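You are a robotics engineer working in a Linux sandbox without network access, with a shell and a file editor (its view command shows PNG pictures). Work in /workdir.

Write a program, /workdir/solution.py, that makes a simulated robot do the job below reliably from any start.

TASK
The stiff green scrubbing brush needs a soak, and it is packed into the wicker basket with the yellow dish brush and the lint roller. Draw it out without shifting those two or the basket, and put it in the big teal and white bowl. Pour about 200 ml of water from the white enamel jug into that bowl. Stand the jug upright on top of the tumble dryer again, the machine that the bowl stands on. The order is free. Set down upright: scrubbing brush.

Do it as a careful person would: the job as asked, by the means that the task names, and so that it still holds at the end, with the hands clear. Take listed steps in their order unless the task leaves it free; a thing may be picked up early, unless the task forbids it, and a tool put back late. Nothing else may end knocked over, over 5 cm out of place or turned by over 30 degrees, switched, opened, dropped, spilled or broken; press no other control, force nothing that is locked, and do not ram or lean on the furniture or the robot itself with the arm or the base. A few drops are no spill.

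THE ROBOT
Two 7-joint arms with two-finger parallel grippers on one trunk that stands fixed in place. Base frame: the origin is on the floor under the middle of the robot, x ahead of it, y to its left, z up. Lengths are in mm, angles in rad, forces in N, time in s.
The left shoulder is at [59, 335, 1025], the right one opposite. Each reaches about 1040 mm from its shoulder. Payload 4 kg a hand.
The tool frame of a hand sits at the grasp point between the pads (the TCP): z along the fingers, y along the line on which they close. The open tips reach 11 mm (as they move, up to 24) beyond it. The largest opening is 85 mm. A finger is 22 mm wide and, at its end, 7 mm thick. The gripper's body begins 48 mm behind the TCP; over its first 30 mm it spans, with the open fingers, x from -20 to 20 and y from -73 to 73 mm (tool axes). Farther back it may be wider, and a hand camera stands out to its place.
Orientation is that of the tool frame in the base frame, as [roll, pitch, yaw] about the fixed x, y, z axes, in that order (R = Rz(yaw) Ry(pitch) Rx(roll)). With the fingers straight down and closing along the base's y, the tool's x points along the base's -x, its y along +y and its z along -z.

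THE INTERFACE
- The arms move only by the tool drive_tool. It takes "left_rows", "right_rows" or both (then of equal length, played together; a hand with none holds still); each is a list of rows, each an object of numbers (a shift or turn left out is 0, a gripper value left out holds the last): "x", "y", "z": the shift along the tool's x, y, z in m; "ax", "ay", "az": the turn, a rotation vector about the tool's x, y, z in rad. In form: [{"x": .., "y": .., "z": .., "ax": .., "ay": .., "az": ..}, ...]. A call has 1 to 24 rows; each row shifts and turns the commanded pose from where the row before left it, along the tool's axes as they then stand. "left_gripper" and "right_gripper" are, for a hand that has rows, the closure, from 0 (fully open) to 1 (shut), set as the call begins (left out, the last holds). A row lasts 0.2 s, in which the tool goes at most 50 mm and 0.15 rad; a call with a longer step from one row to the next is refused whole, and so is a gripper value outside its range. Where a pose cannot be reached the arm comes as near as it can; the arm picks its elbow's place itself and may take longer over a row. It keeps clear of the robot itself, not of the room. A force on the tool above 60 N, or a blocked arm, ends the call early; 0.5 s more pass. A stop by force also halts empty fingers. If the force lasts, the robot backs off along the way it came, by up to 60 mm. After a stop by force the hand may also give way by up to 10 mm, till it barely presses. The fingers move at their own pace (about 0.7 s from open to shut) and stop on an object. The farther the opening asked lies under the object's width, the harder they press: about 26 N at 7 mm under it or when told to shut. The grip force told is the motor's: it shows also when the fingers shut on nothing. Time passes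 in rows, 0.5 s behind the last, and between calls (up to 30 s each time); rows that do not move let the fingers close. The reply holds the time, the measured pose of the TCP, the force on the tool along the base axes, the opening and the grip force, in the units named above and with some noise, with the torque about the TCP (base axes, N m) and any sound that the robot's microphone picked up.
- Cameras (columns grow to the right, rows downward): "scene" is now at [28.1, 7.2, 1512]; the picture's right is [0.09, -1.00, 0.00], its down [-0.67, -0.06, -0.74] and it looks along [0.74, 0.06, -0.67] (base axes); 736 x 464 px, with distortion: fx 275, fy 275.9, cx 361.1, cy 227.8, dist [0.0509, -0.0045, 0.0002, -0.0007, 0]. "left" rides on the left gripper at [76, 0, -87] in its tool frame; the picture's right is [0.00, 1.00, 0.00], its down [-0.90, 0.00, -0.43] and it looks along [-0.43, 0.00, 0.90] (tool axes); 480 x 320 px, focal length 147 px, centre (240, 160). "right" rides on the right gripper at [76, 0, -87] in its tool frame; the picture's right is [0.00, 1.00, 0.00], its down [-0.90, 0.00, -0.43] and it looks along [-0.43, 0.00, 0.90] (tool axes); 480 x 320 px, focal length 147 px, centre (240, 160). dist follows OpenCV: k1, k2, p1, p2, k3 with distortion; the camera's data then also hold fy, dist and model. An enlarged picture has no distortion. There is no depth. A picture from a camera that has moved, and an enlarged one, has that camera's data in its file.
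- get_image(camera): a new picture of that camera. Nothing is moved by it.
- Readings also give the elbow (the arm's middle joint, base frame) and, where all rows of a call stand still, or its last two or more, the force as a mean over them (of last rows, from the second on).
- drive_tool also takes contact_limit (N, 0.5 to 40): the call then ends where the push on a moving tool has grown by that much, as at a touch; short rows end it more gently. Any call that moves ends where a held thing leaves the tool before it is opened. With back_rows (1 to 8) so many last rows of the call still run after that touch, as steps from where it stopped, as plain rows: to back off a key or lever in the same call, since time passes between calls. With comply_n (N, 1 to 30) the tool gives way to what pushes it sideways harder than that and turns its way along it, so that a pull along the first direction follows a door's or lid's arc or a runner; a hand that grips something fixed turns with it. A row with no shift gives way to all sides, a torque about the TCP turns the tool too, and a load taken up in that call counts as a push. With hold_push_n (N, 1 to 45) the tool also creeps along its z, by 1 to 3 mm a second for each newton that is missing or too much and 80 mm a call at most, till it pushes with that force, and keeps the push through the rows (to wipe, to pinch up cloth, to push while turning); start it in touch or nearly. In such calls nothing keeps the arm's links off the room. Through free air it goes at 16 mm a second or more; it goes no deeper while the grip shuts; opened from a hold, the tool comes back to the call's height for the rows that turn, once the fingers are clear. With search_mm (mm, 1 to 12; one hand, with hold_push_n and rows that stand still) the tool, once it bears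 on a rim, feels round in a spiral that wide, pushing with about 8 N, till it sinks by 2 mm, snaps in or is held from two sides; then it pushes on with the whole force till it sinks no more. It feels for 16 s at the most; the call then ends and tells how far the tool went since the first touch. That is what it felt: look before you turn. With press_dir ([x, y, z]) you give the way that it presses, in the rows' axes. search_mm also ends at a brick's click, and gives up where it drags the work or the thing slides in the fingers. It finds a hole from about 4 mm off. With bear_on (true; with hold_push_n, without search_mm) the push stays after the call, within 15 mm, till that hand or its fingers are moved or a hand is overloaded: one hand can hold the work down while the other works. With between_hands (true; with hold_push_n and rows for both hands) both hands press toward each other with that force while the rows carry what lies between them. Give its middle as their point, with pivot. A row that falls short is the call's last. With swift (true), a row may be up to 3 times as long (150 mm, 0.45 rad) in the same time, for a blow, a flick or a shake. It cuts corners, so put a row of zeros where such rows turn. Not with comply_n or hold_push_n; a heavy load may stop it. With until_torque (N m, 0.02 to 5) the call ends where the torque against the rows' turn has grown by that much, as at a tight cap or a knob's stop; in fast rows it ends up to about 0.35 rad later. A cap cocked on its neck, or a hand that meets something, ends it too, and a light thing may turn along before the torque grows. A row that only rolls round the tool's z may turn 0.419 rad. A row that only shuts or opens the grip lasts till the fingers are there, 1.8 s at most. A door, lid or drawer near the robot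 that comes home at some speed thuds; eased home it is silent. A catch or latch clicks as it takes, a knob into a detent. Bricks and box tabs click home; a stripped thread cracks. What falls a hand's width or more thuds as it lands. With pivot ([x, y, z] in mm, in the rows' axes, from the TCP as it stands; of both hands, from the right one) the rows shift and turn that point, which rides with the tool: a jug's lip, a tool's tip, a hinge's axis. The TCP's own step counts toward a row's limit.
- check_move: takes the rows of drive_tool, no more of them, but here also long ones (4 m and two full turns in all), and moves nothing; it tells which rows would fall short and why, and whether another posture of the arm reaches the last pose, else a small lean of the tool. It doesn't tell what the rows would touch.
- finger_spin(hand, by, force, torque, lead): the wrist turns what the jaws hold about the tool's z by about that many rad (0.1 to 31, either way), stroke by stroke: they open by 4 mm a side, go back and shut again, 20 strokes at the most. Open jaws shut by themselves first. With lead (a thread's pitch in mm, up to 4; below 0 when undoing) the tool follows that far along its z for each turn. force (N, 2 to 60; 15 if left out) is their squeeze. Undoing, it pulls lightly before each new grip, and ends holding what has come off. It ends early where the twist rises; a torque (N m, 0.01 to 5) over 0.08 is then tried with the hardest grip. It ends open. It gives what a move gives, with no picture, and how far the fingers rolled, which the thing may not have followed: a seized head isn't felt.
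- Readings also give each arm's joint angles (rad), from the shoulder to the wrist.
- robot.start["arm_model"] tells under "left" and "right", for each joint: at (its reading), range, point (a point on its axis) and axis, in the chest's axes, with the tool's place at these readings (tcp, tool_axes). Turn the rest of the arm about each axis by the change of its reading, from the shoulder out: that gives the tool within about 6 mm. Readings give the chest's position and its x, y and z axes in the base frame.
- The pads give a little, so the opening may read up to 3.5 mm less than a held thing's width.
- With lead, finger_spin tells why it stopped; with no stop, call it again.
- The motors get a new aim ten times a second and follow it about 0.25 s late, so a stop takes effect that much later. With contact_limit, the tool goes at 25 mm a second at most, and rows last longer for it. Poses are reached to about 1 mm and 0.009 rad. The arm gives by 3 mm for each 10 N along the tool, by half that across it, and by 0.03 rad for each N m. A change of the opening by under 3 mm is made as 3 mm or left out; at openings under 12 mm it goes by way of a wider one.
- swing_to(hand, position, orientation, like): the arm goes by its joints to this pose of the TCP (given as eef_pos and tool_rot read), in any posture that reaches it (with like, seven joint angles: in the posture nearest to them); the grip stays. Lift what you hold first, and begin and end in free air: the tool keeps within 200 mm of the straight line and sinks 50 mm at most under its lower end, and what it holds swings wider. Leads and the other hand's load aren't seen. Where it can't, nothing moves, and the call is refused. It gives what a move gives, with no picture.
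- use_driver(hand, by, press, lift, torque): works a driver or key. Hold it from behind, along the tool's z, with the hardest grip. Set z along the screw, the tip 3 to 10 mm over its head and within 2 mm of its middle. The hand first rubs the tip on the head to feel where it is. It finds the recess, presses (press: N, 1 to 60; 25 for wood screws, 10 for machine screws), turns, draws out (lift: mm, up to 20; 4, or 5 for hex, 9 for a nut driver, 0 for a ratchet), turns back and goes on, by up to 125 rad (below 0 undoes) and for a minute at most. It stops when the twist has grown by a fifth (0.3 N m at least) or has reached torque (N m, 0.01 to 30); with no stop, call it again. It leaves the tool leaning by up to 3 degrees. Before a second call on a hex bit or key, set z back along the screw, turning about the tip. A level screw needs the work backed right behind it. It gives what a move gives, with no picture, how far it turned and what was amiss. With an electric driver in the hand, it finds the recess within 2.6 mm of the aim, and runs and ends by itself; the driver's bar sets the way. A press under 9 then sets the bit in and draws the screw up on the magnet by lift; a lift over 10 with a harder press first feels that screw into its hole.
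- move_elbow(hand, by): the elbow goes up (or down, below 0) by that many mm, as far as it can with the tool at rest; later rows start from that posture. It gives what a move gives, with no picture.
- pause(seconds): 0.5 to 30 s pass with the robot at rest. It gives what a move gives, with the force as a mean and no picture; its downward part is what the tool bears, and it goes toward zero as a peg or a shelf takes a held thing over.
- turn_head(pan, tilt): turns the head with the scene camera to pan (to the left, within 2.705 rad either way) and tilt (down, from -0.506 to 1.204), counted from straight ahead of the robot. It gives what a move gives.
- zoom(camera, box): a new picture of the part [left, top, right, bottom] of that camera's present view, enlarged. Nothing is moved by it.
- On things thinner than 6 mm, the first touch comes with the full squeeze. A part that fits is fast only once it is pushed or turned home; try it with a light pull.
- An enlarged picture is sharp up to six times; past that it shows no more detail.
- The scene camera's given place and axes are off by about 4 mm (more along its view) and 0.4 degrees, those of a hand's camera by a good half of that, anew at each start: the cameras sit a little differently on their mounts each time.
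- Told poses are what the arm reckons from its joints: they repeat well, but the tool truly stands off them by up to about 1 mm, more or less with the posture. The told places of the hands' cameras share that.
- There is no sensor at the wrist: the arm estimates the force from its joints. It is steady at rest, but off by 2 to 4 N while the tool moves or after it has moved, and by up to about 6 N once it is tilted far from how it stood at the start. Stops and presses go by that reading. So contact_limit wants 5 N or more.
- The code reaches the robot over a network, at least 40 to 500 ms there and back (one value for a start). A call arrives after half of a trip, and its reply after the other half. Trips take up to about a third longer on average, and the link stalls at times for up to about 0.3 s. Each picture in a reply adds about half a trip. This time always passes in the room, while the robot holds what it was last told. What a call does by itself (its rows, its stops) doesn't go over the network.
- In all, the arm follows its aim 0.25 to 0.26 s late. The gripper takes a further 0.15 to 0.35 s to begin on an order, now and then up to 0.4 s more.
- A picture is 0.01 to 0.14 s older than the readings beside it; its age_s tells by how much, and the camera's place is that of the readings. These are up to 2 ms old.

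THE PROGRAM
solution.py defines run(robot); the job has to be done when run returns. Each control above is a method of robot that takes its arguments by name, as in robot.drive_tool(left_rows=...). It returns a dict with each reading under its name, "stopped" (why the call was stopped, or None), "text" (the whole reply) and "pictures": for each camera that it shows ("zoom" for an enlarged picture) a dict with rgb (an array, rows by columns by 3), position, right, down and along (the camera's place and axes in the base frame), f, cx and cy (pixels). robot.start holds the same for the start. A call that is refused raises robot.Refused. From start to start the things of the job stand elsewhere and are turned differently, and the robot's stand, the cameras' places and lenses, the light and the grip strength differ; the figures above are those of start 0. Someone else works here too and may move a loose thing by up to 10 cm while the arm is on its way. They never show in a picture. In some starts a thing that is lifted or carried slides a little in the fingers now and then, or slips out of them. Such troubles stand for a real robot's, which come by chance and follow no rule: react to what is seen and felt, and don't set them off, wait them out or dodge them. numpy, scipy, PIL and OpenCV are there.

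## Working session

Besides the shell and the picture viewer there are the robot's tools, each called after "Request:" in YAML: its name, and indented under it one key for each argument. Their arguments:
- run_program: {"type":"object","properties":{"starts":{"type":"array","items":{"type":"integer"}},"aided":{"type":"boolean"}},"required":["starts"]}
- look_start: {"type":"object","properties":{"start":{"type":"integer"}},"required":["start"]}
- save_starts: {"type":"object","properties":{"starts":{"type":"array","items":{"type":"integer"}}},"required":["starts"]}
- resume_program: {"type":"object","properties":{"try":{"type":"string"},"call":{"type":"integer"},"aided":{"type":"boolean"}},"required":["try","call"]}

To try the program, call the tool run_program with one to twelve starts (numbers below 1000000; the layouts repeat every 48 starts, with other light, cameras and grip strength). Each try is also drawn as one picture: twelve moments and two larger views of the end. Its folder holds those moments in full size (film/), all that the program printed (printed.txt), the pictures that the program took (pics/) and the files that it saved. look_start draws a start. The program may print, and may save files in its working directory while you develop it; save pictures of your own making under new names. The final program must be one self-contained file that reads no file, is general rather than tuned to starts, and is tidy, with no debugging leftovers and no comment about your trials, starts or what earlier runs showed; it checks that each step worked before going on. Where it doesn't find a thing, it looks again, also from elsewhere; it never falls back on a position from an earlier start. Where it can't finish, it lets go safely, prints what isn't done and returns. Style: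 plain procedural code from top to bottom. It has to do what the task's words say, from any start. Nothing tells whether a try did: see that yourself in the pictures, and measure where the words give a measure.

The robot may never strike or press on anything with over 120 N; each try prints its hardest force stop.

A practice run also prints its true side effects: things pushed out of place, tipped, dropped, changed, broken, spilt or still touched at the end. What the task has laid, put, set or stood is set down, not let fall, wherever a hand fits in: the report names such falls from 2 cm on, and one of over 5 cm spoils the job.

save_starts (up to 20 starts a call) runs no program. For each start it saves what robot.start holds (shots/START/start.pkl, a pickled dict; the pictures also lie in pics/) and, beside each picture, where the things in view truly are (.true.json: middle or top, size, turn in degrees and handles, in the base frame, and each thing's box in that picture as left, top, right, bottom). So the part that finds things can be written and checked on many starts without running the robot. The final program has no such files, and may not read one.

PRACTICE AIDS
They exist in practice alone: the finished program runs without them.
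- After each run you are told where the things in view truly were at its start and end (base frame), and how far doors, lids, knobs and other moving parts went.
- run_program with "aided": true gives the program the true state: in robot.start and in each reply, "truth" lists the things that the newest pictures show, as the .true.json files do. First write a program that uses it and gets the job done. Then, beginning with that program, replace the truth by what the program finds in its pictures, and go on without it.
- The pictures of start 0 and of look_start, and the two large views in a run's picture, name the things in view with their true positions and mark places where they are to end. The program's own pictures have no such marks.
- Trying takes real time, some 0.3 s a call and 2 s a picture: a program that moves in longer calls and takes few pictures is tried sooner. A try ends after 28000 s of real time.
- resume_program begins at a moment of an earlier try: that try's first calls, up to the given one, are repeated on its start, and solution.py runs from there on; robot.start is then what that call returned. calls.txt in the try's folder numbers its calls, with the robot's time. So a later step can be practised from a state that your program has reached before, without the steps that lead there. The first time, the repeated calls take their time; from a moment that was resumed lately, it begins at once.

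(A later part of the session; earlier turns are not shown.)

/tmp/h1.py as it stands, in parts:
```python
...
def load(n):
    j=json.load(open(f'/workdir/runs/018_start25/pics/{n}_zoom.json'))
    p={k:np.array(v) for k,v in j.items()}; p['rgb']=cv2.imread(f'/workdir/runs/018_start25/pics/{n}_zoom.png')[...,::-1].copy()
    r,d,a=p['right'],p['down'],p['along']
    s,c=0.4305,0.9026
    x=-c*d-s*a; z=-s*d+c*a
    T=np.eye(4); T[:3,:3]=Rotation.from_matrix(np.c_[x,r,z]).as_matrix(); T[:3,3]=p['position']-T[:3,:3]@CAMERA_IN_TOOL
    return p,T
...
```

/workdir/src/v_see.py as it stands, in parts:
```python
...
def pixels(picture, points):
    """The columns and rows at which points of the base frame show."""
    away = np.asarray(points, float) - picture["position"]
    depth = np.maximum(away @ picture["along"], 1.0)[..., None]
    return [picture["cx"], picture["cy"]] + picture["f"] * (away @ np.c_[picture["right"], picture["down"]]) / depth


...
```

Request:
run_program:
  starts: [30,31,32,33,34,35,36,37,38,39]

```text
start 30: the program ran to its end; ended at 260 s after 116 calls; force stops 0; side effects: none; picture: runs/027_start30/film.png
truly, at the start (base frame, mm): scrubbing brush middle [697.0, 169.0, 900.0], turned 0.0 degrees; teal mixing bowl middle [503.0, -111.0, 898.0], turned 168.0 degrees; enamel watering jug middle [758.0, -194.0, 925.0], turned 43.0 degrees; tumble dryer top top [695.0, 30.0, 850.0], turned -90.0 degrees; dish brush middle [700.0, 229.0, 878.0], turned 0.0 degrees; lint roller middle [700.0, 105.0, 884.0], turned 0.0 degrees; washing machine power button middle [424.0, 520.0, 760.0], slid to -0.0 (shut 0.0, open 2.0); washing machine program dial middle [416.0, 675.0, 776.0], turned to 0.0 degrees (shut 0.0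, open 315.0); washing machine start button middle [424.0, 415.0, 760.0], slid to -0.0 (shut 0.0, open 2.0); orange hand towel middle [619.0, 668.0, 853.0], its own corners [[465.0, 883.0, 853.0], [467.0, 479.0, 854.0], [760.0, 464.0, 859.0], [760.0, 867.0, 857.0]], 100% lying open
truly, at the end (base frame, mm): scrubbing brush middle [506.0, -112.0, 923.0], turned -45.0 degrees; teal mixing bowl middle [503.0, -111.0, 898.0], turned 168.0 degrees; enamel watering jug middle [744.0, -217.0, 925.0], turned -89.0 degrees; tumble dryer top top [695.0, 30.0, 850.0], turned -90.0 degrees; dish brush middle [700.0, 229.0, 878.0], turned 0.0 degrees; lint roller middle [700.0, 105.0, 884.0], turned 0.0 degrees; orange hand towel middle [619.0, 668.0, 853.0], its own corners [[465.0, 883.0, 853.0], [467.0, 479.0, 854.0], [760.0, 464.0, 859.0], [760.0, 867.0, 857.0]], 100% lying open; washing machine power button middle [424.0, 520.0, 760.0], slid to -0.0 (shut 0.0, open 2.0); washing machine start button middle [424.0, 415.0, 760.0], slid to -0.0 (shut 0.0, open 2.0); washing machine program dial middle [416.0, 675.0, 776.0], turned to 0.0 degrees (shut 0.0, open 315.0); chest freezer lid middle [608.0, -730.0, 822.0], turned to -0.0 degrees (shut 0.0, open 80.0); tumble dryer water tank middle [478.0, 218.0, 768.0], slid to 0.0 (shut 0.0, open 200.0)
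truly, parts that move: washing machine power button slides from 0 (shut) to 2 (open) mm: -0 at the start, -0 to -0 on the way, -0 at the end; washing machine program dial turns from 0 (shut) to 315 (open) degrees: 0 at the start, 0 to 0 on the way, 0 at the end; washing machine start button slides from 0 (shut) to 2 (open) mm: -0 at the start, -0 to -0 on the way, -0 at the end; tumble dryer water tank slides from 0 (shut) to 200 (open) mm: 0 at the start, 0 to 0 on the way, 0 at the end; chest freezer lid turns from 0 (shut) to 80 (open) degrees: -0 at the start, -0 to -0 on the way, -0 at the end; tumble dryer start button slides from 0 (shut) to 2 (open) mm: -0 at the start, -0 to -0 on the way, -0 at the end; tumble dryer power button slides from 0 (shut) to 2 (open) mm: -0 at the start, -0 to -0 on the way, -0 at the end; tumble dryer program dial turns from 0 (shut) to 315 (open) degrees: 0 at the start, 0 to 0 on the way, 0 at the end
About 191 ml are poured, and the jug stands on the dryer.
The scrubbing brush stands in the bowl.

start 31: the program ran to its end; ended at 348 s after 142 calls; force stops 0; side effects: none; picture: runs/027_start31/film.png
truly, at the start (base frame, mm): scrubbing brush middle [797.0, 167.0, 900.0], turned 0.0 degrees; teal mixing bowl middle [668.0, -163.0, 898.0], turned -116.0 degrees; enamel watering jug middle [970.0, -148.0, 925.0], turned 94.0 degrees; tumble dryer top top [795.0, 30.0, 850.0], turned -90.0 degrees; dish brush middle [800.0, 227.0, 878.0], turned 0.0 degrees; lint roller middle [800.0, 103.0, 884.0], turned 0.0 degrees; tumble dryer program dial middle [496.0, 35.0, 776.0], turned to 0.0 degrees (shut 0.0, open 315.0)
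truly, at the end (base frame, mm): scrubbing brush middle [671.0, -164.0, 923.0], turned -39.0 degrees; teal mixing bowl middle [669.0, -164.0, 898.0], turned -116.0 degrees; enamel watering jug middle [850.0, -172.0, 925.0], turned -90.0 degrees; tumble dryer top top [795.0, 30.0, 850.0], turned -90.0 degrees; dish brush middle [800.0, 227.0, 878.0], turned 0.0 degrees; lint roller middle [800.0, 103.0, 884.0], turned 0.0 degrees; washing machine power button middle [524.0, 520.0, 760.0], slid to -0.0 (shut 0.0, open 2.0); washing machine start button middle [524.0, 415.0, 760.0], slid to -0.0 (shut 0.0, open 2.0); washing machine program dial middle [516.0, 675.0, 776.0], turned to 0.0 degrees (shut 0.0, open 315.0); orange hand towel middle [719.0, 668.0, 853.0], its own corners [[565.0, 883.0, 853.0], [567.0, 479.0, 854.0], [860.0, 464.0, 859.0], [859.0, 867.0, 857.0]], 100% lying open; tumble dryer start button middle [504.0, -225.0, 760.0], slid to -0.0 (shut 0.0, open 2.0)
truly, parts that move: tumble dryer program dial turns from 0 (shut) to 315 (open) degrees: 0 at the start, 0 to 0 on the way, 0 at the end; washing machine power button slides from 0 (shut) to 2 (open) mm: -0 at the start, -0 to -0 on the way, -0 at the end; washing machine start button slides from 0 (shut) to 2 (open) mm: -0 at the start, -0 to -0 on the way, -0 at the end; washing machine program dial turns from 0 (shut) to 315 (open) degrees: 0 at the start, 0 to 0 on the way, 0 at the end; tumble dryer start button slides from 0 (shut) to 2 (open) mm: -0 at the start, -0 to -0 on the way, -0 at the end; tumble dryer power button slides from 0 (shut) to 2 (open) mm: -0 at the start, -0 to -0 on the way, -0 at the end; tumble dryer water tank slides from 0 (shut) to 200 (open) mm: 0 at the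 start, 0 to 0 on the way, 0 at the end
About 205 ml are poured, and the jug stands on the dryer.
The scrubbing brush stands in the bowl.

start 32: the program ran to its end; ended at 212 s after 92 calls; force stops 0; side effects: none; picture: runs/027_start32/film.png
truly, at the start (base frame, mm): scrubbing brush middle [797.0, 193.0, 900.0], turned 0.0 degrees; teal mixing bowl middle [619.0, -152.0, 898.0], turned 42.0 degrees; enamel watering jug middle [916.0, -160.0, 925.0], turned -105.0 degrees; tumble dryer top top [795.0, 30.0, 850.0], turned -90.0 degrees; dish brush middle [800.0, 253.0, 878.0], turned 0.0 degrees; lint roller middle [800.0, 129.0, 884.0], turned 0.0 degrees
truly, at the end (base frame, mm): scrubbing brush middle [618.0, -153.0, 924.0], turned -41.0 degrees; teal mixing bowl middle [619.0, -152.0, 898.0], turned 42.0 degrees; enamel watering jug middle [839.0, -157.0, 925.0], turned -103.0 degrees; tumble dryer top top [795.0, 30.0, 850.0], turned -90.0 degrees; dish brush middle [800.0, 253.0, 878.0], turned 0.0 degrees; lint roller middle [800.0, 129.0, 884.0], turned 0.0 degrees; washing machine power button middle [524.0, 520.0, 760.0], slid to -0.0 (shut 0.0, open 2.0); washing machine start button middle [524.0, 415.0, 760.0], slid to -0.0 (shut 0.0, open 2.0); washing machine program dial middle [516.0, 675.0, 776.0], turned to 0.0 degrees (shut 0.0, open 315.0); orange hand towel middle [719.0, 668.0, 853.0], its own corners [[565.0, 883.0, 853.0], [567.0, 479.0, 854.0], [860.0, 464.0, 859.0], [860.0, 867.0, 857.0]], 100% lying open; tumble dryer start button middle [504.0, -225.0, 760.0], slid to -0.0 (shut 0.0, open 2.0)
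truly, parts that move: washing machine program dial turns from 0 (shut) to 315 (open) degrees: 0 at the start, 0 to 0 on the way, 0 at the end; washing machine power button slides from 0 (shut) to 2 (open) mm: -0 at the start, -0 to -0 on the way, -0 at the end; washing machine start button slides from 0 (shut) to 2 (open) mm: -0 at the start, -0 to -0 on the way, -0 at the end; tumble dryer start button slides from 0 (shut) to 2 (open) mm: -0 at the start, -0 to -0 on the way, -0 at the end; tumble dryer power button slides from 0 (shut) to 2 (open) mm: -0 at the start, -0 to -0 on the way, -0 at the end; tumble dryer program dial turns from 0 (shut) to 315 (open) degrees: 0 at the start, 0 to 0 on the way, 0 at the end; tumble dryer water tank slides from 0 (shut) to 200 (open) mm: 0 at the start, 0 to 0 on the way, 0 at the end
About 202 ml are poured, and the jug stands on the dryer.
The scrubbing brush stands in the bowl.

start 33: the program ran to its end; ended at 214 s after 92 calls; force stops 0; side effects: none; picture: runs/027_start33/film.png
truly, at the start (base frame, mm): scrubbing brush middle [747.0, 210.0, 900.0], turned 0.0 degrees; teal mixing bowl middle [589.0, -56.0, 898.0], turned -94.0 degrees; enamel watering jug middle [870.0, -158.0, 925.0], turned -55.0 degrees; tumble dryer top top [745.0, 30.0, 850.0], turned -90.0 degrees; dish brush middle [750.0, 270.0, 878.0], turned 0.0 degrees; lint roller middle [750.0, 146.0, 884.0], turned 0.0 degrees; tumble dryer water tank middle [528.0, 218.0, 768.0], slid to 0.0 (shut 0.0, open 200.0); tumble dryer program dial middle [446.0, 35.0, 776.0], turned to 0.0 degrees (shut 0.0, open 315.0); wicker basket middle [750.0, 210.0, 915.0], turned 0.0 degrees
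truly, at the end (base frame, mm): scrubbing brush middle [590.0, -57.0, 924.0], turned -37.0 degrees; teal mixing bowl middle [589.0, -56.0, 898.0], turned -94.0 degrees; enamel watering jug middle [863.0, -161.0, 925.0], turned -88.0 degrees; tumble dryer top top [745.0, 30.0, 850.0], turned -90.0 degrees; dish brush middle [750.0, 270.0, 878.0], turned 0.0 degrees; lint roller middle [750.0, 146.0, 884.0], turned 0.0 degrees; washing machine power button middle [474.0, 520.0, 760.0], slid to -0.0 (shut 0.0, open 2.0); washing machine start button middle [474.0, 415.0, 760.0], slid to -0.0 (shut 0.0, open 2.0); orange hand towel middle [669.0, 668.0, 853.0], its own corners [[515.0, 883.0, 853.0], [517.0, 479.0, 854.0], [810.0, 464.0, 859.0], [810.0, 867.0, 857.0]], 100% lying open; washing machine program dial middle [466.0, 675.0, 776.0], turned to 0.0 degrees (shut 0.0, open 315.0); chest freezer lid middle [658.0, -730.0, 822.0], turned to -0.0 degrees (shut 0.0, open 80.0); tumble dryer water tank middle [528.0, 218.0, 768.0], slid to 0.0 (shut 0.0, open 200.0)
truly, parts that move: tumble dryer water tank slides from 0 (shut) to 200 (open) mm: 0 at the start, 0 to 0 on the way, 0 at the end; tumble dryer program dial turns from 0 (shut) to 315 (open) degrees: 0 at the start, 0 to 0 on the way, 0 at the end; washing machine power button slides from 0 (shut) to 2 (open) mm: -0 at the start, -0 to -0 on the way, -0 at the end; washing machine start button slides from 0 (shut) to 2 (open) mm: -0 at the start, -0 to -0 on the way, -0 at the end; washing machine program dial turns from 0 (shut) to 315 (open) degrees: 0 at the start, 0 to 0 on the way, 0 at the end; chest freezer lid turns from 0 (shut) to 80 (open) degrees: -0 at the start, -0 to -0 on the way, -0 at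 the end; tumble dryer start button slides from 0 (shut) to 2 (open) mm: -0 at the start, -0 to -0 on the way, -0 at the end; tumble dryer power button slides from 0 (shut) to 2 (open) mm: -0 at the start, -0 to -0 on the way, -0 at the end
About 199 ml are poured, and the jug stands on the dryer.
The scrubbing brush stands in the bowl.

start 34: the program ran to its end; ended at 161 s after 76 calls; force stops 0; side effects: none; picture: runs/027_start34/film.png
truly, at the start (base frame, mm): scrubbing brush middle [697.0, 176.0, 900.0], turned 0.0 degrees; teal mixing bowl middle [524.0, -155.0, 898.0], turned 166.0 degrees; enamel watering jug middle [855.0, -159.0, 925.0], turned -78.0 degrees; tumble dryer top top [695.0, 30.0, 850.0], turned -90.0 degrees; dish brush middle [700.0, 236.0, 878.0], turned 0.0 degrees; lint roller middle [700.0, 112.0, 884.0], turned 0.0 degrees; washing machine power button middle [424.0, 520.0, 760.0], slid to -0.0 (shut 0.0, open 2.0); washing machine program dial middle [416.0, 675.0, 776.0], turned to 0.0 degrees (shut 0.0, open 315.0); washing machine start button middle [424.0, 415.0, 760.0], slid to -0.0 (shut 0.0, open 2.0)
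truly, at the end (base frame, mm): scrubbing brush middle [525.0, -155.0, 924.0], turned -46.0 degrees; teal mixing bowl middle [524.0, -155.0, 898.0], turned 166.0 degrees; enamel watering jug middle [855.0, -159.0, 925.0], turned -81.0 degrees; tumble dryer top top [695.0, 30.0, 850.0], turned -90.0 degrees; dish brush middle [700.0, 236.0, 878.0], turned 0.0 degrees; lint roller middle [700.0, 112.0, 884.0], turned 0.0 degrees; orange hand towel middle [619.0, 668.0, 853.0], its own corners [[465.0, 883.0, 853.0], [467.0, 479.0, 854.0], [760.0, 464.0, 859.0], [760.0, 867.0, 857.0]], 100% lying open; washing machine power button middle [424.0, 520.0, 760.0], slid to -0.0 (shut 0.0, open 2.0); washing machine start button middle [424.0, 415.0, 760.0], slid to -0.0 (shut 0.0, open 2.0); washing machine program dial middle [416.0, 675.0, 776.0], turned to 0.0 degrees (shut 0.0, open 315.0); chest freezer lid middle [608.0, -730.0, 822.0], turned to -0.0 degrees (shut 0.0, open 80.0); tumble dryer water tank middle [478.0, 218.0, 768.0], slid to 0.0 (shut 0.0, open 200.0); wicker basket middle [700.0, 176.0, 915.0], turned 0.0 degrees
truly, parts that move: washing machine power button slides from 0 (shut) to 2 (open) mm: -0 at the start, -0 to -0 on the way, -0 at the end; washing machine program dial turns from 0 (shut) to 315 (open) degrees: 0 at the start, 0 to 0 on the way, 0 at the end; washing machine start button slides from 0 (shut) to 2 (open) mm: -0 at the start, -0 to -0 on the way, -0 at the end; tumble dryer water tank slides from 0 (shut) to 200 (open) mm: 0 at the start, 0 to 0 on the way, 0 at the end; chest freezer lid turns from 0 (shut) to 80 (open) degrees: -0 at the start, -0 to -0 on the way, -0 at the end; tumble dryer start button slides from 0 (shut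) to 2 (open) mm: -0 at the start, -0 to -0 on the way, -0 at the end; tumble dryer power button slides from 0 (shut) to 2 (open) mm: -0 at the start, -0 to -0 on the way, -0 at the end; tumble dryer program dial turns from 0 (shut) to 315 (open) degrees: 0 at the start, 0 to 0 on the way, 0 at the end
About 197 ml are poured, and the jug stands on the dryer.
The scrubbing brush stands in the bowl.

start 35: the program ran to its end; ended at 270 s after 109 calls; force stops 0; side effects: none; picture: runs/027_start35/film.png
truly, at the start (base frame, mm): scrubbing brush middle [747.0, 52.0, 900.0], turned 0.0 degrees; teal mixing bowl middle [550.0, -211.0, 898.0], turned 90.0 degrees; enamel watering jug middle [815.0, -190.0, 925.0], turned 76.0 degrees; dish brush middle [750.0, 112.0, 878.0], turned 0.0 degrees; lint roller middle [750.0, -12.0, 884.0], turned 0.0 degrees; tumble dryer program dial middle [446.0, -15.0, 776.0], turned to 0.0 degrees (shut 0.0, open 315.0); wicker basket middle [750.0, 52.0, 915.0], turned 0.0 degrees; tumble dryer water tank middle [528.0, 168.0, 768.0], slid to 0.0 (shut 0.0, open 200.0); tumble dryer power button middle [454.0, -170.0, 760.0], slid to -0.0 (shut 0.0, open 2.0)
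truly, at the end (base frame, mm): scrubbing brush middle [549.0, -211.0, 924.0], turned -48.0 degrees; teal mixing bowl middle [550.0, -211.0, 898.0], turned 90.0 degrees; enamel watering jug middle [806.0, -212.0, 925.0], turned -89.0 degrees; tumble dryer top top [745.0, -20.0, 850.0], turned -90.0 degrees; dish brush middle [750.0, 112.0, 878.0], turned 0.0 degrees; lint roller middle [750.0, -12.0, 884.0], turned 0.0 degrees; orange hand towel middle [669.0, 618.0, 853.0], its own corners [[515.0, 833.0, 853.0], [517.0, 429.0, 854.0], [810.0, 414.0, 859.0], [810.0, 817.0, 857.0]], 100% lying open; washing machine power button middle [474.0, 470.0, 760.0], slid to -0.0 (shut 0.0, open 2.0); washing machine program dial middle [466.0, 625.0, 776.0], turned to 0.0 degrees (shut 0.0, open 315.0); washing machine start button middle [474.0, 365.0, 760.0], slid to -0.0 (shut 0.0, open 2.0); tumble dryer start button middle [454.0, -275.0, 760.0], slid to -0.0 (shut 0.0, open 2.0)
truly, parts that move: tumble dryer program dial turns from 0 (shut) to 315 (open) degrees: 0 at the start, 0 to 0 on the way, 0 at the end; tumble dryer water tank slides from 0 (shut) to 200 (open) mm: 0 at the start, 0 to 0 on the way, 0 at the end; tumble dryer power button slides from 0 (shut) to 2 (open) mm: -0 at the start, -0 to -0 on the way, -0 at the end; washing machine power button slides from 0 (shut) to 2 (open) mm: -0 at the start, -0 to -0 on the way, -0 at the end; washing machine program dial turns from 0 (shut) to 315 (open) degrees: 0 at the start, 0 to 0 on the way, 0 at the end; washing machine start button slides from 0 (shut) to 2 (open) mm: -0 at the start, -0 to -0 on the way, -0 at the end; tumble dryer start button slides from 0 (shut) to 2 (open) mm: -0 at the start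, -0 to -0 on the way, -0 at the end
About 206 ml are poured, and the jug stands on the dryer.
The scrubbing brush stands in the bowl.

start 36: the program ran to its end; ended at 211 s after 92 calls; force stops 0; side effects: none; picture: runs/027_start36/film.png
truly, at the start (base frame, mm): scrubbing brush middle [747.0, 190.0, 900.0], turned 0.0 degrees; teal mixing bowl middle [624.0, -184.0, 898.0], turned -84.0 degrees; enamel watering jug middle [846.0, -196.0, 925.0], turned -16.0 degrees; tumble dryer top top [745.0, -20.0, 850.0], turned -90.0 degrees; dish brush middle [750.0, 250.0, 878.0], turned 0.0 degrees; lint roller middle [750.0, 126.0, 884.0], turned 0.0 degrees; washing machine program dial middle [466.0, 625.0, 776.0], turned to 0.0 degrees (shut 0.0, open 315.0); washing machine power button middle [474.0, 470.0, 760.0], slid to -0.0 (shut 0.0, open 2.0); washing machine start button middle [474.0, 365.0, 760.0], slid to -0.0 (shut 0.0, open 2.0); orange hand towel middle [669.0, 618.0, 853.0], its own corners [[515.0, 833.0, 853.0], [517.0, 429.0, 854.0], [810.0, 414.0, 859.0], [809.0, 817.0, 857.0]], 100% lying open
truly, at the end (base frame, mm): scrubbing brush middle [623.0, -184.0, 924.0], turned -42.0 degrees; teal mixing bowl middle [624.0, -184.0, 898.0], turned -84.0 degrees; enamel watering jug middle [832.0, -208.0, 925.0], turned -86.0 degrees; tumble dryer top top [745.0, -20.0, 850.0], turned -90.0 degrees; dish brush middle [750.0, 250.0, 878.0], turned 0.0 degrees; lint roller middle [750.0, 126.0, 884.0], turned 0.0 degrees; orange hand towel middle [669.0, 618.0, 853.0], its own corners [[515.0, 833.0, 853.0], [517.0, 429.0, 854.0], [810.0, 414.0, 859.0], [809.0, 817.0, 857.0]], 100% lying open; washing machine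 power button middle [474.0, 470.0, 760.0], slid to -0.0 (shut 0.0, open 2.0); washing machine program dial middle [466.0, 625.0, 776.0], turned to 0.0 degrees (shut 0.0, open 315.0); washing machine start button middle [474.0, 365.0, 760.0], slid to -0.0 (shut 0.0, open 2.0); tumble dryer start button middle [454.0, -275.0, 760.0], slid to -0.0 (shut 0.0, open 2.0)
truly, parts that move: washing machine program dial turns from 0 (shut) to 315 (open) degrees: 0 at the start, 0 to 0 on the way, 0 at the end; washing machine power button slides from 0 (shut) to 2 (open) mm: -0 at the start, -0 to -0 on the way, -0 at the end; washing machine start button slides from 0 (shut) to 2 (open) mm: -0 at the start, -0 to -0 on the way, -0 at the end; tumble dryer start button slides from 0 (shut) to 2 (open) mm: -0 at the start, -0 to -0 on the way, -0 at the end; tumble dryer power button slides from 0 (shut) to 2 (open) mm: -0 at the start, -0 to -0 on the way, -0 at the end; tumble dryer water tank slides from 0 (shut) to 200 (open) mm: 0 at the start, 0 to 0 on the way, 0 at the end; tumble dryer program dial turns from 0 (shut) to 315 (open) degrees: 0 at the start, 0 to 0 on the way, 0 at the end
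About 192 ml are poured, and the jug stands on the dryer.
The scrubbing brush stands in the bowl.

start 37: the program ran to its end; ended at 203 s after 93 calls; force stops 0; side effects: none; picture: runs/027_start37/film.png
truly, at the start (base frame, mm): scrubbing brush middle [620.0, 80.0, 900.0], turned 0.0 degrees; teal mixing bowl middle [493.0, -190.0, 898.0], turned -90.0 degrees; enamel watering jug middle [936.0, -218.0, 925.0], turned -82.0 degrees; tumble dryer top top [695.0, -20.0, 850.0], turned -90.0 degrees; dish brush middle [623.0, 140.0, 878.0], turned 0.0 degrees; lint roller middle [623.0, 16.0, 884.0], turned 0.0 degrees; wicker basket middle [623.0, 80.0, 915.0], turned 0.0 degrees; tumble dryer program dial middle [396.0, -15.0, 776.0], turned to 0.0 degrees (shut 0.0, open 315.0); tumble dryer water tank middle [478.0, 168.0, 768.0], slid to 0.0 (shut 0.0, open 200.0)
truly, at the end (base frame, mm): scrubbing brush middle [492.0, -190.0, 924.0], turned -50.0 degrees; teal mixing bowl middle [493.0, -190.0, 898.0], turned -90.0 degrees; enamel watering jug middle [861.0, -218.0, 925.0], turned -85.0 degrees; tumble dryer top top [695.0, -20.0, 850.0], turned -90.0 degrees; dish brush middle [623.0, 140.0, 878.0], turned 0.0 degrees; lint roller middle [623.0, 16.0, 884.0], turned 0.0 degrees; orange hand towel middle [619.0, 618.0, 853.0], its own corners [[465.0, 833.0, 853.0], [467.0, 429.0, 854.0], [760.0, 414.0, 859.0], [759.0, 817.0, 857.0]], 100% lying open; washing machine power button middle [424.0, 470.0, 760.0], slid to -0.0 (shut 0.0, open 2.0); washing machine program dial middle [416.0, 625.0, 776.0], turned to 0.0 degrees (shut 0.0, open 315.0); washing machine start button middle [424.0, 365.0, 760.0], slid to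 -0.0 (shut 0.0, open 2.0); tumble dryer start button middle [404.0, -275.0, 760.0], slid to -0.0 (shut 0.0, open 2.0)
truly, parts that move: tumble dryer program dial turns from 0 (shut) to 315 (open) degrees: 0 at the start, 0 to 0 on the way, 0 at the end; tumble dryer water tank slides from 0 (shut) to 200 (open) mm: 0 at the start, 0 to 0 on the way, 0 at the end; washing machine power button slides from 0 (shut) to 2 (open) mm: -0 at the start, -0 to -0 on the way, -0 at the end; washing machine program dial turns from 0 (shut) to 315 (open) degrees: 0 at the start, 0 to 0 on the way, 0 at the end; washing machine start button slides from 0 (shut) to 2 (open) mm: -0 at the start, -0 to -0 on the way, -0 at the end; tumble dryer start button slides from 0 (shut) to 2 (open) mm: -0 at the start, -0 to -0 on the way, -0 at the end; tumble dryer power button slides from 0 (shut) to 2 (open) mm: -0 at the start, -0 to -0 on the way, -0 at the end
About 185 ml are poured, and the jug stands on the dryer.
The scrubbing brush stands in the bowl.

start 38: the program ran to its end; ended at 354 s after 143 calls; force stops 0; side effects: none; picture: runs/027_start38/film.png
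truly, at the start (base frame, mm): scrubbing brush middle [747.0, 126.0, 900.0], turned 0.0 degrees; teal mixing bowl middle [640.0, -207.0, 898.0], turned 88.0 degrees; enamel watering jug middle [959.0, -185.0, 925.0], turned 106.0 degrees; tumble dryer top top [745.0, -20.0, 850.0], turned -90.0 degrees; dish brush middle [750.0, 186.0, 878.0], turned 0.0 degrees; lint roller middle [750.0, 62.0, 884.0], turned 0.0 degrees; orange hand towel middle [669.0, 618.0, 853.0], its own corners [[515.0, 833.0, 853.0], [517.0, 429.0, 854.0], [810.0, 414.0, 859.0], [810.0, 817.0, 857.0]], 100% lying open; washing machine program dial middle [466.0, 625.0, 776.0], turned to 0.0 degrees (shut 0.0, open 315.0); washing machine power button middle [474.0, 470.0, 760.0], slid to -0.0 (shut 0.0, open 2.0); tumble dryer power button middle [454.0, -170.0, 760.0], slid to -0.0 (shut 0.0, open 2.0)
truly, at the end (base frame, mm): scrubbing brush middle [641.0, -208.0, 924.0], turned -43.0 degrees; teal mixing bowl middle [641.0, -208.0, 898.0], turned 88.0 degrees; enamel watering jug middle [852.0, -218.0, 925.0], turned -91.0 degrees; tumble dryer top top [745.0, -20.0, 850.0], turned -90.0 degrees; dish brush middle [750.0, 186.0, 878.0], turned 0.0 degrees; lint roller middle [750.0, 62.0, 884.0], turned 0.0 degrees; orange hand towel middle [669.0, 618.0, 853.0], its own corners [[515.0, 833.0, 853.0], [517.0, 429.0, 854.0], [810.0, 414.0, 859.0], [810.0, 817.0, 857.0]], 100% lying open; washing machine power button middle [474.0, 470.0, 760.0], slid to -0.0 (shut 0.0, open 2.0); washing machine program dial middle [466.0, 625.0, 776.0], turned to 0.0 degrees (shut 0.0, open 315.0); washing machine start button middle [474.0, 365.0, 760.0], slid to -0.0 (shut 0.0, open 2.0);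 tumble dryer start button middle [454.0, -275.0, 760.0], slid to -0.0 (shut 0.0, open 2.0)
truly, parts that move: washing machine program dial turns from 0 (shut) to 315 (open) degrees: 0 at the start, 0 to 0 on the way, 0 at the end; washing machine power button slides from 0 (shut) to 2 (open) mm: -0 at the start, -0 to -0 on the way, -0 at the end; tumble dryer power button slides from 0 (shut) to 2 (open) mm: -0 at the start, -0 to -0 on the way, -0 at the end; washing machine start button slides from 0 (shut) to 2 (open) mm: -0 at the start, -0 to -0 on the way, -0 at the end; tumble dryer start button slides from 0 (shut) to 2 (open) mm: -0 at the start, -0 to -0 on the way, -0 at the end; tumble dryer water tank slides from 0 (shut) to 200 (open) mm: 0 at the start, 0 to 0 on the way, 0 at the end; tumble dryer program dial turns from 0 (shut) to 315 (open) degrees: 0 at the start, 0 to 0 on the way, 0 at the end
About 205 ml are poured, and the jug stands on the dryer.
Starting over with the brush: the left hand did not get through: stopped in row 6 (left hand): the held thing left the tool; the commanded pose is now the measured one.
The scrubbing brush stands in the bowl.

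start 39: the program ran to its end; ended at 284 s after 119 calls; force stops 0; side effects: none; picture: runs/027_start39/film.png
truly, at the start (base frame, mm): scrubbing brush middle [747.0, 79.0, 900.0], turned 0.0 degrees; teal mixing bowl middle [620.0, -191.0, 898.0], turned -90.0 degrees; enamel watering jug middle [980.0, -146.0, 925.0], turned -79.0 degrees; tumble dryer top top [745.0, 30.0, 850.0], turned -90.0 degrees; dish brush middle [750.0, 139.0, 878.0], turned 0.0 degrees; lint roller middle [750.0, 15.0, 884.0], turned 0.0 degrees; tumble dryer start button middle [454.0, -225.0, 760.0], slid to -0.0 (shut 0.0, open 2.0); washing machine power button middle [474.0, 520.0, 760.0], slid to -0.0 (shut 0.0, open 2.0); washing machine program dial middle [466.0, 675.0, 776.0], turned to 0.0 degrees (shut 0.0, open 315.0); tumble dryer power button middle [454.0, -120.0, 760.0], slid to -0.0 (shut 0.0, open 2.0); washing machine start button middle [474.0, 415.0, 760.0], slid to -0.0 (shut 0.0, open 2.0)
truly, at the end (base frame, mm): scrubbing brush middle [621.0, -191.0, 923.0], turned -43.0 degrees; teal mixing bowl middle [620.0, -191.0, 898.0], turned -90.0 degrees; enamel watering jug middle [843.0, -144.0, 925.0], turned -74.0 degrees; tumble dryer top top [745.0, 30.0, 850.0], turned -90.0 degrees; dish brush middle [750.0, 139.0, 878.0], turned 0.0 degrees; lint roller middle [750.0, 15.0, 884.0], turned 0.0 degrees; washing machine power button middle [474.0, 520.0, 760.0], slid to -0.0 (shut 0.0, open 2.0); washing machine start button middle [474.0, 415.0, 760.0], slid to -0.0 (shut 0.0, open 2.0); orange hand towel middle [669.0, 668.0, 853.0], its own corners [[515.0, 883.0, 853.0], [517.0, 479.0, 854.0], [810.0, 464.0, 859.0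], [810.0, 867.0, 857.0]], 100% lying open; washing machine program dial middle [466.0, 675.0, 776.0], turned to 0.0 degrees (shut 0.0, open 315.0); chest freezer lid middle [658.0, -730.0, 822.0], turned to -0.0 degrees (shut 0.0, open 80.0); tumble dryer start button middle [454.0, -225.0, 760.0], slid to -0.0 (shut 0.0, open 2.0)
truly, parts that move: tumble dryer start button slides from 0 (shut) to 2 (open) mm: -0 at the start, -0 to -0 on the way, -0 at the end; washing machine power button slides from 0 (shut) to 2 (open) mm: -0 at the start, -0 to -0 on the way, -0 at the end; washing machine program dial turns from 0 (shut) to 315 (open) degrees: 0 at the start, 0 to 0 on the way, 0 at the end; tumble dryer power button slides from 0 (shut) to 2 (open) mm: -0 at the start, -0 to -0 on the way, -0 at the end; washing machine start button slides from 0 (shut) to 2 (open) mm: -0 at the start, -0 to -0 on the way, -0 at the end; tumble dryer water tank slides from 0 (shut) to 200 (open) mm: 0 at the start, 0 to 0 on the way, 0 at the end; chest freezer lid turns from 0 (shut) to 80 (open) degrees: -0 at the start, -0 to -0 on the way, -0 at the end; tumble dryer program dial turns from 0 (shut) to 315 (open) degrees: 0 at the start, 0 to 0 on the way, 0 at the end
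About 198 ml are poured, and the jug stands on the dryer.
Starting over with the brush: the left hand did not get through: stopped in row 6 (left hand): the held thing left the tool; the commanded pose is now the measured one.
The scrubbing brush stands in the bowl.
```

```bash
cd /workdir && python - <<'E'
import cv2,glob,json,numpy as np
tiles=[]
for s in range(30,40):
    d=f'runs/027_start{s}'
    Z=sorted(glob.glob(d+'/pics/*_zoom.json'))
    J=[(f,json.load(open(f))) for f in Z]
    right=[f for f,j in J if abs(j['position'][2]-1205)<6 and j['position'][1]<60 and j['along'][2]<-0.8]
    row=[]
    for f in (right[0],right[-1],Z[-1]):
        im=cv2.imread(f[:-4]+'png'); h,w=im.shape[:2]; m=min(h,w)
        row.append(cv2.resize(im[(h-m)//2:(h+m)//2,(w-m)//2:(w+m)//2],(190,190),interpolation=cv2.INTER_AREA))
    e=cv2.imread(sorted(glob.glob(d+'/film/*'))[-1]); h,w=e.shape[:2]
    row.append(cv2.resize(e[int(.3*h):int(.85*h),int(.3*w):int(.7*w)],(220,190),interpolation=cv2.INTER_AREA))
    t=np.hstack(row); cv2.putText(t,str(s),(4,20),0,0.7,(0,255,255),2); tiles.append(t)
cv2.imwrite('/tmp/m.png',np.vstack([np.hstack(tiles[i:i+2]) for i in range(0,10,2)]))
E
```

```text
(no output)
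```

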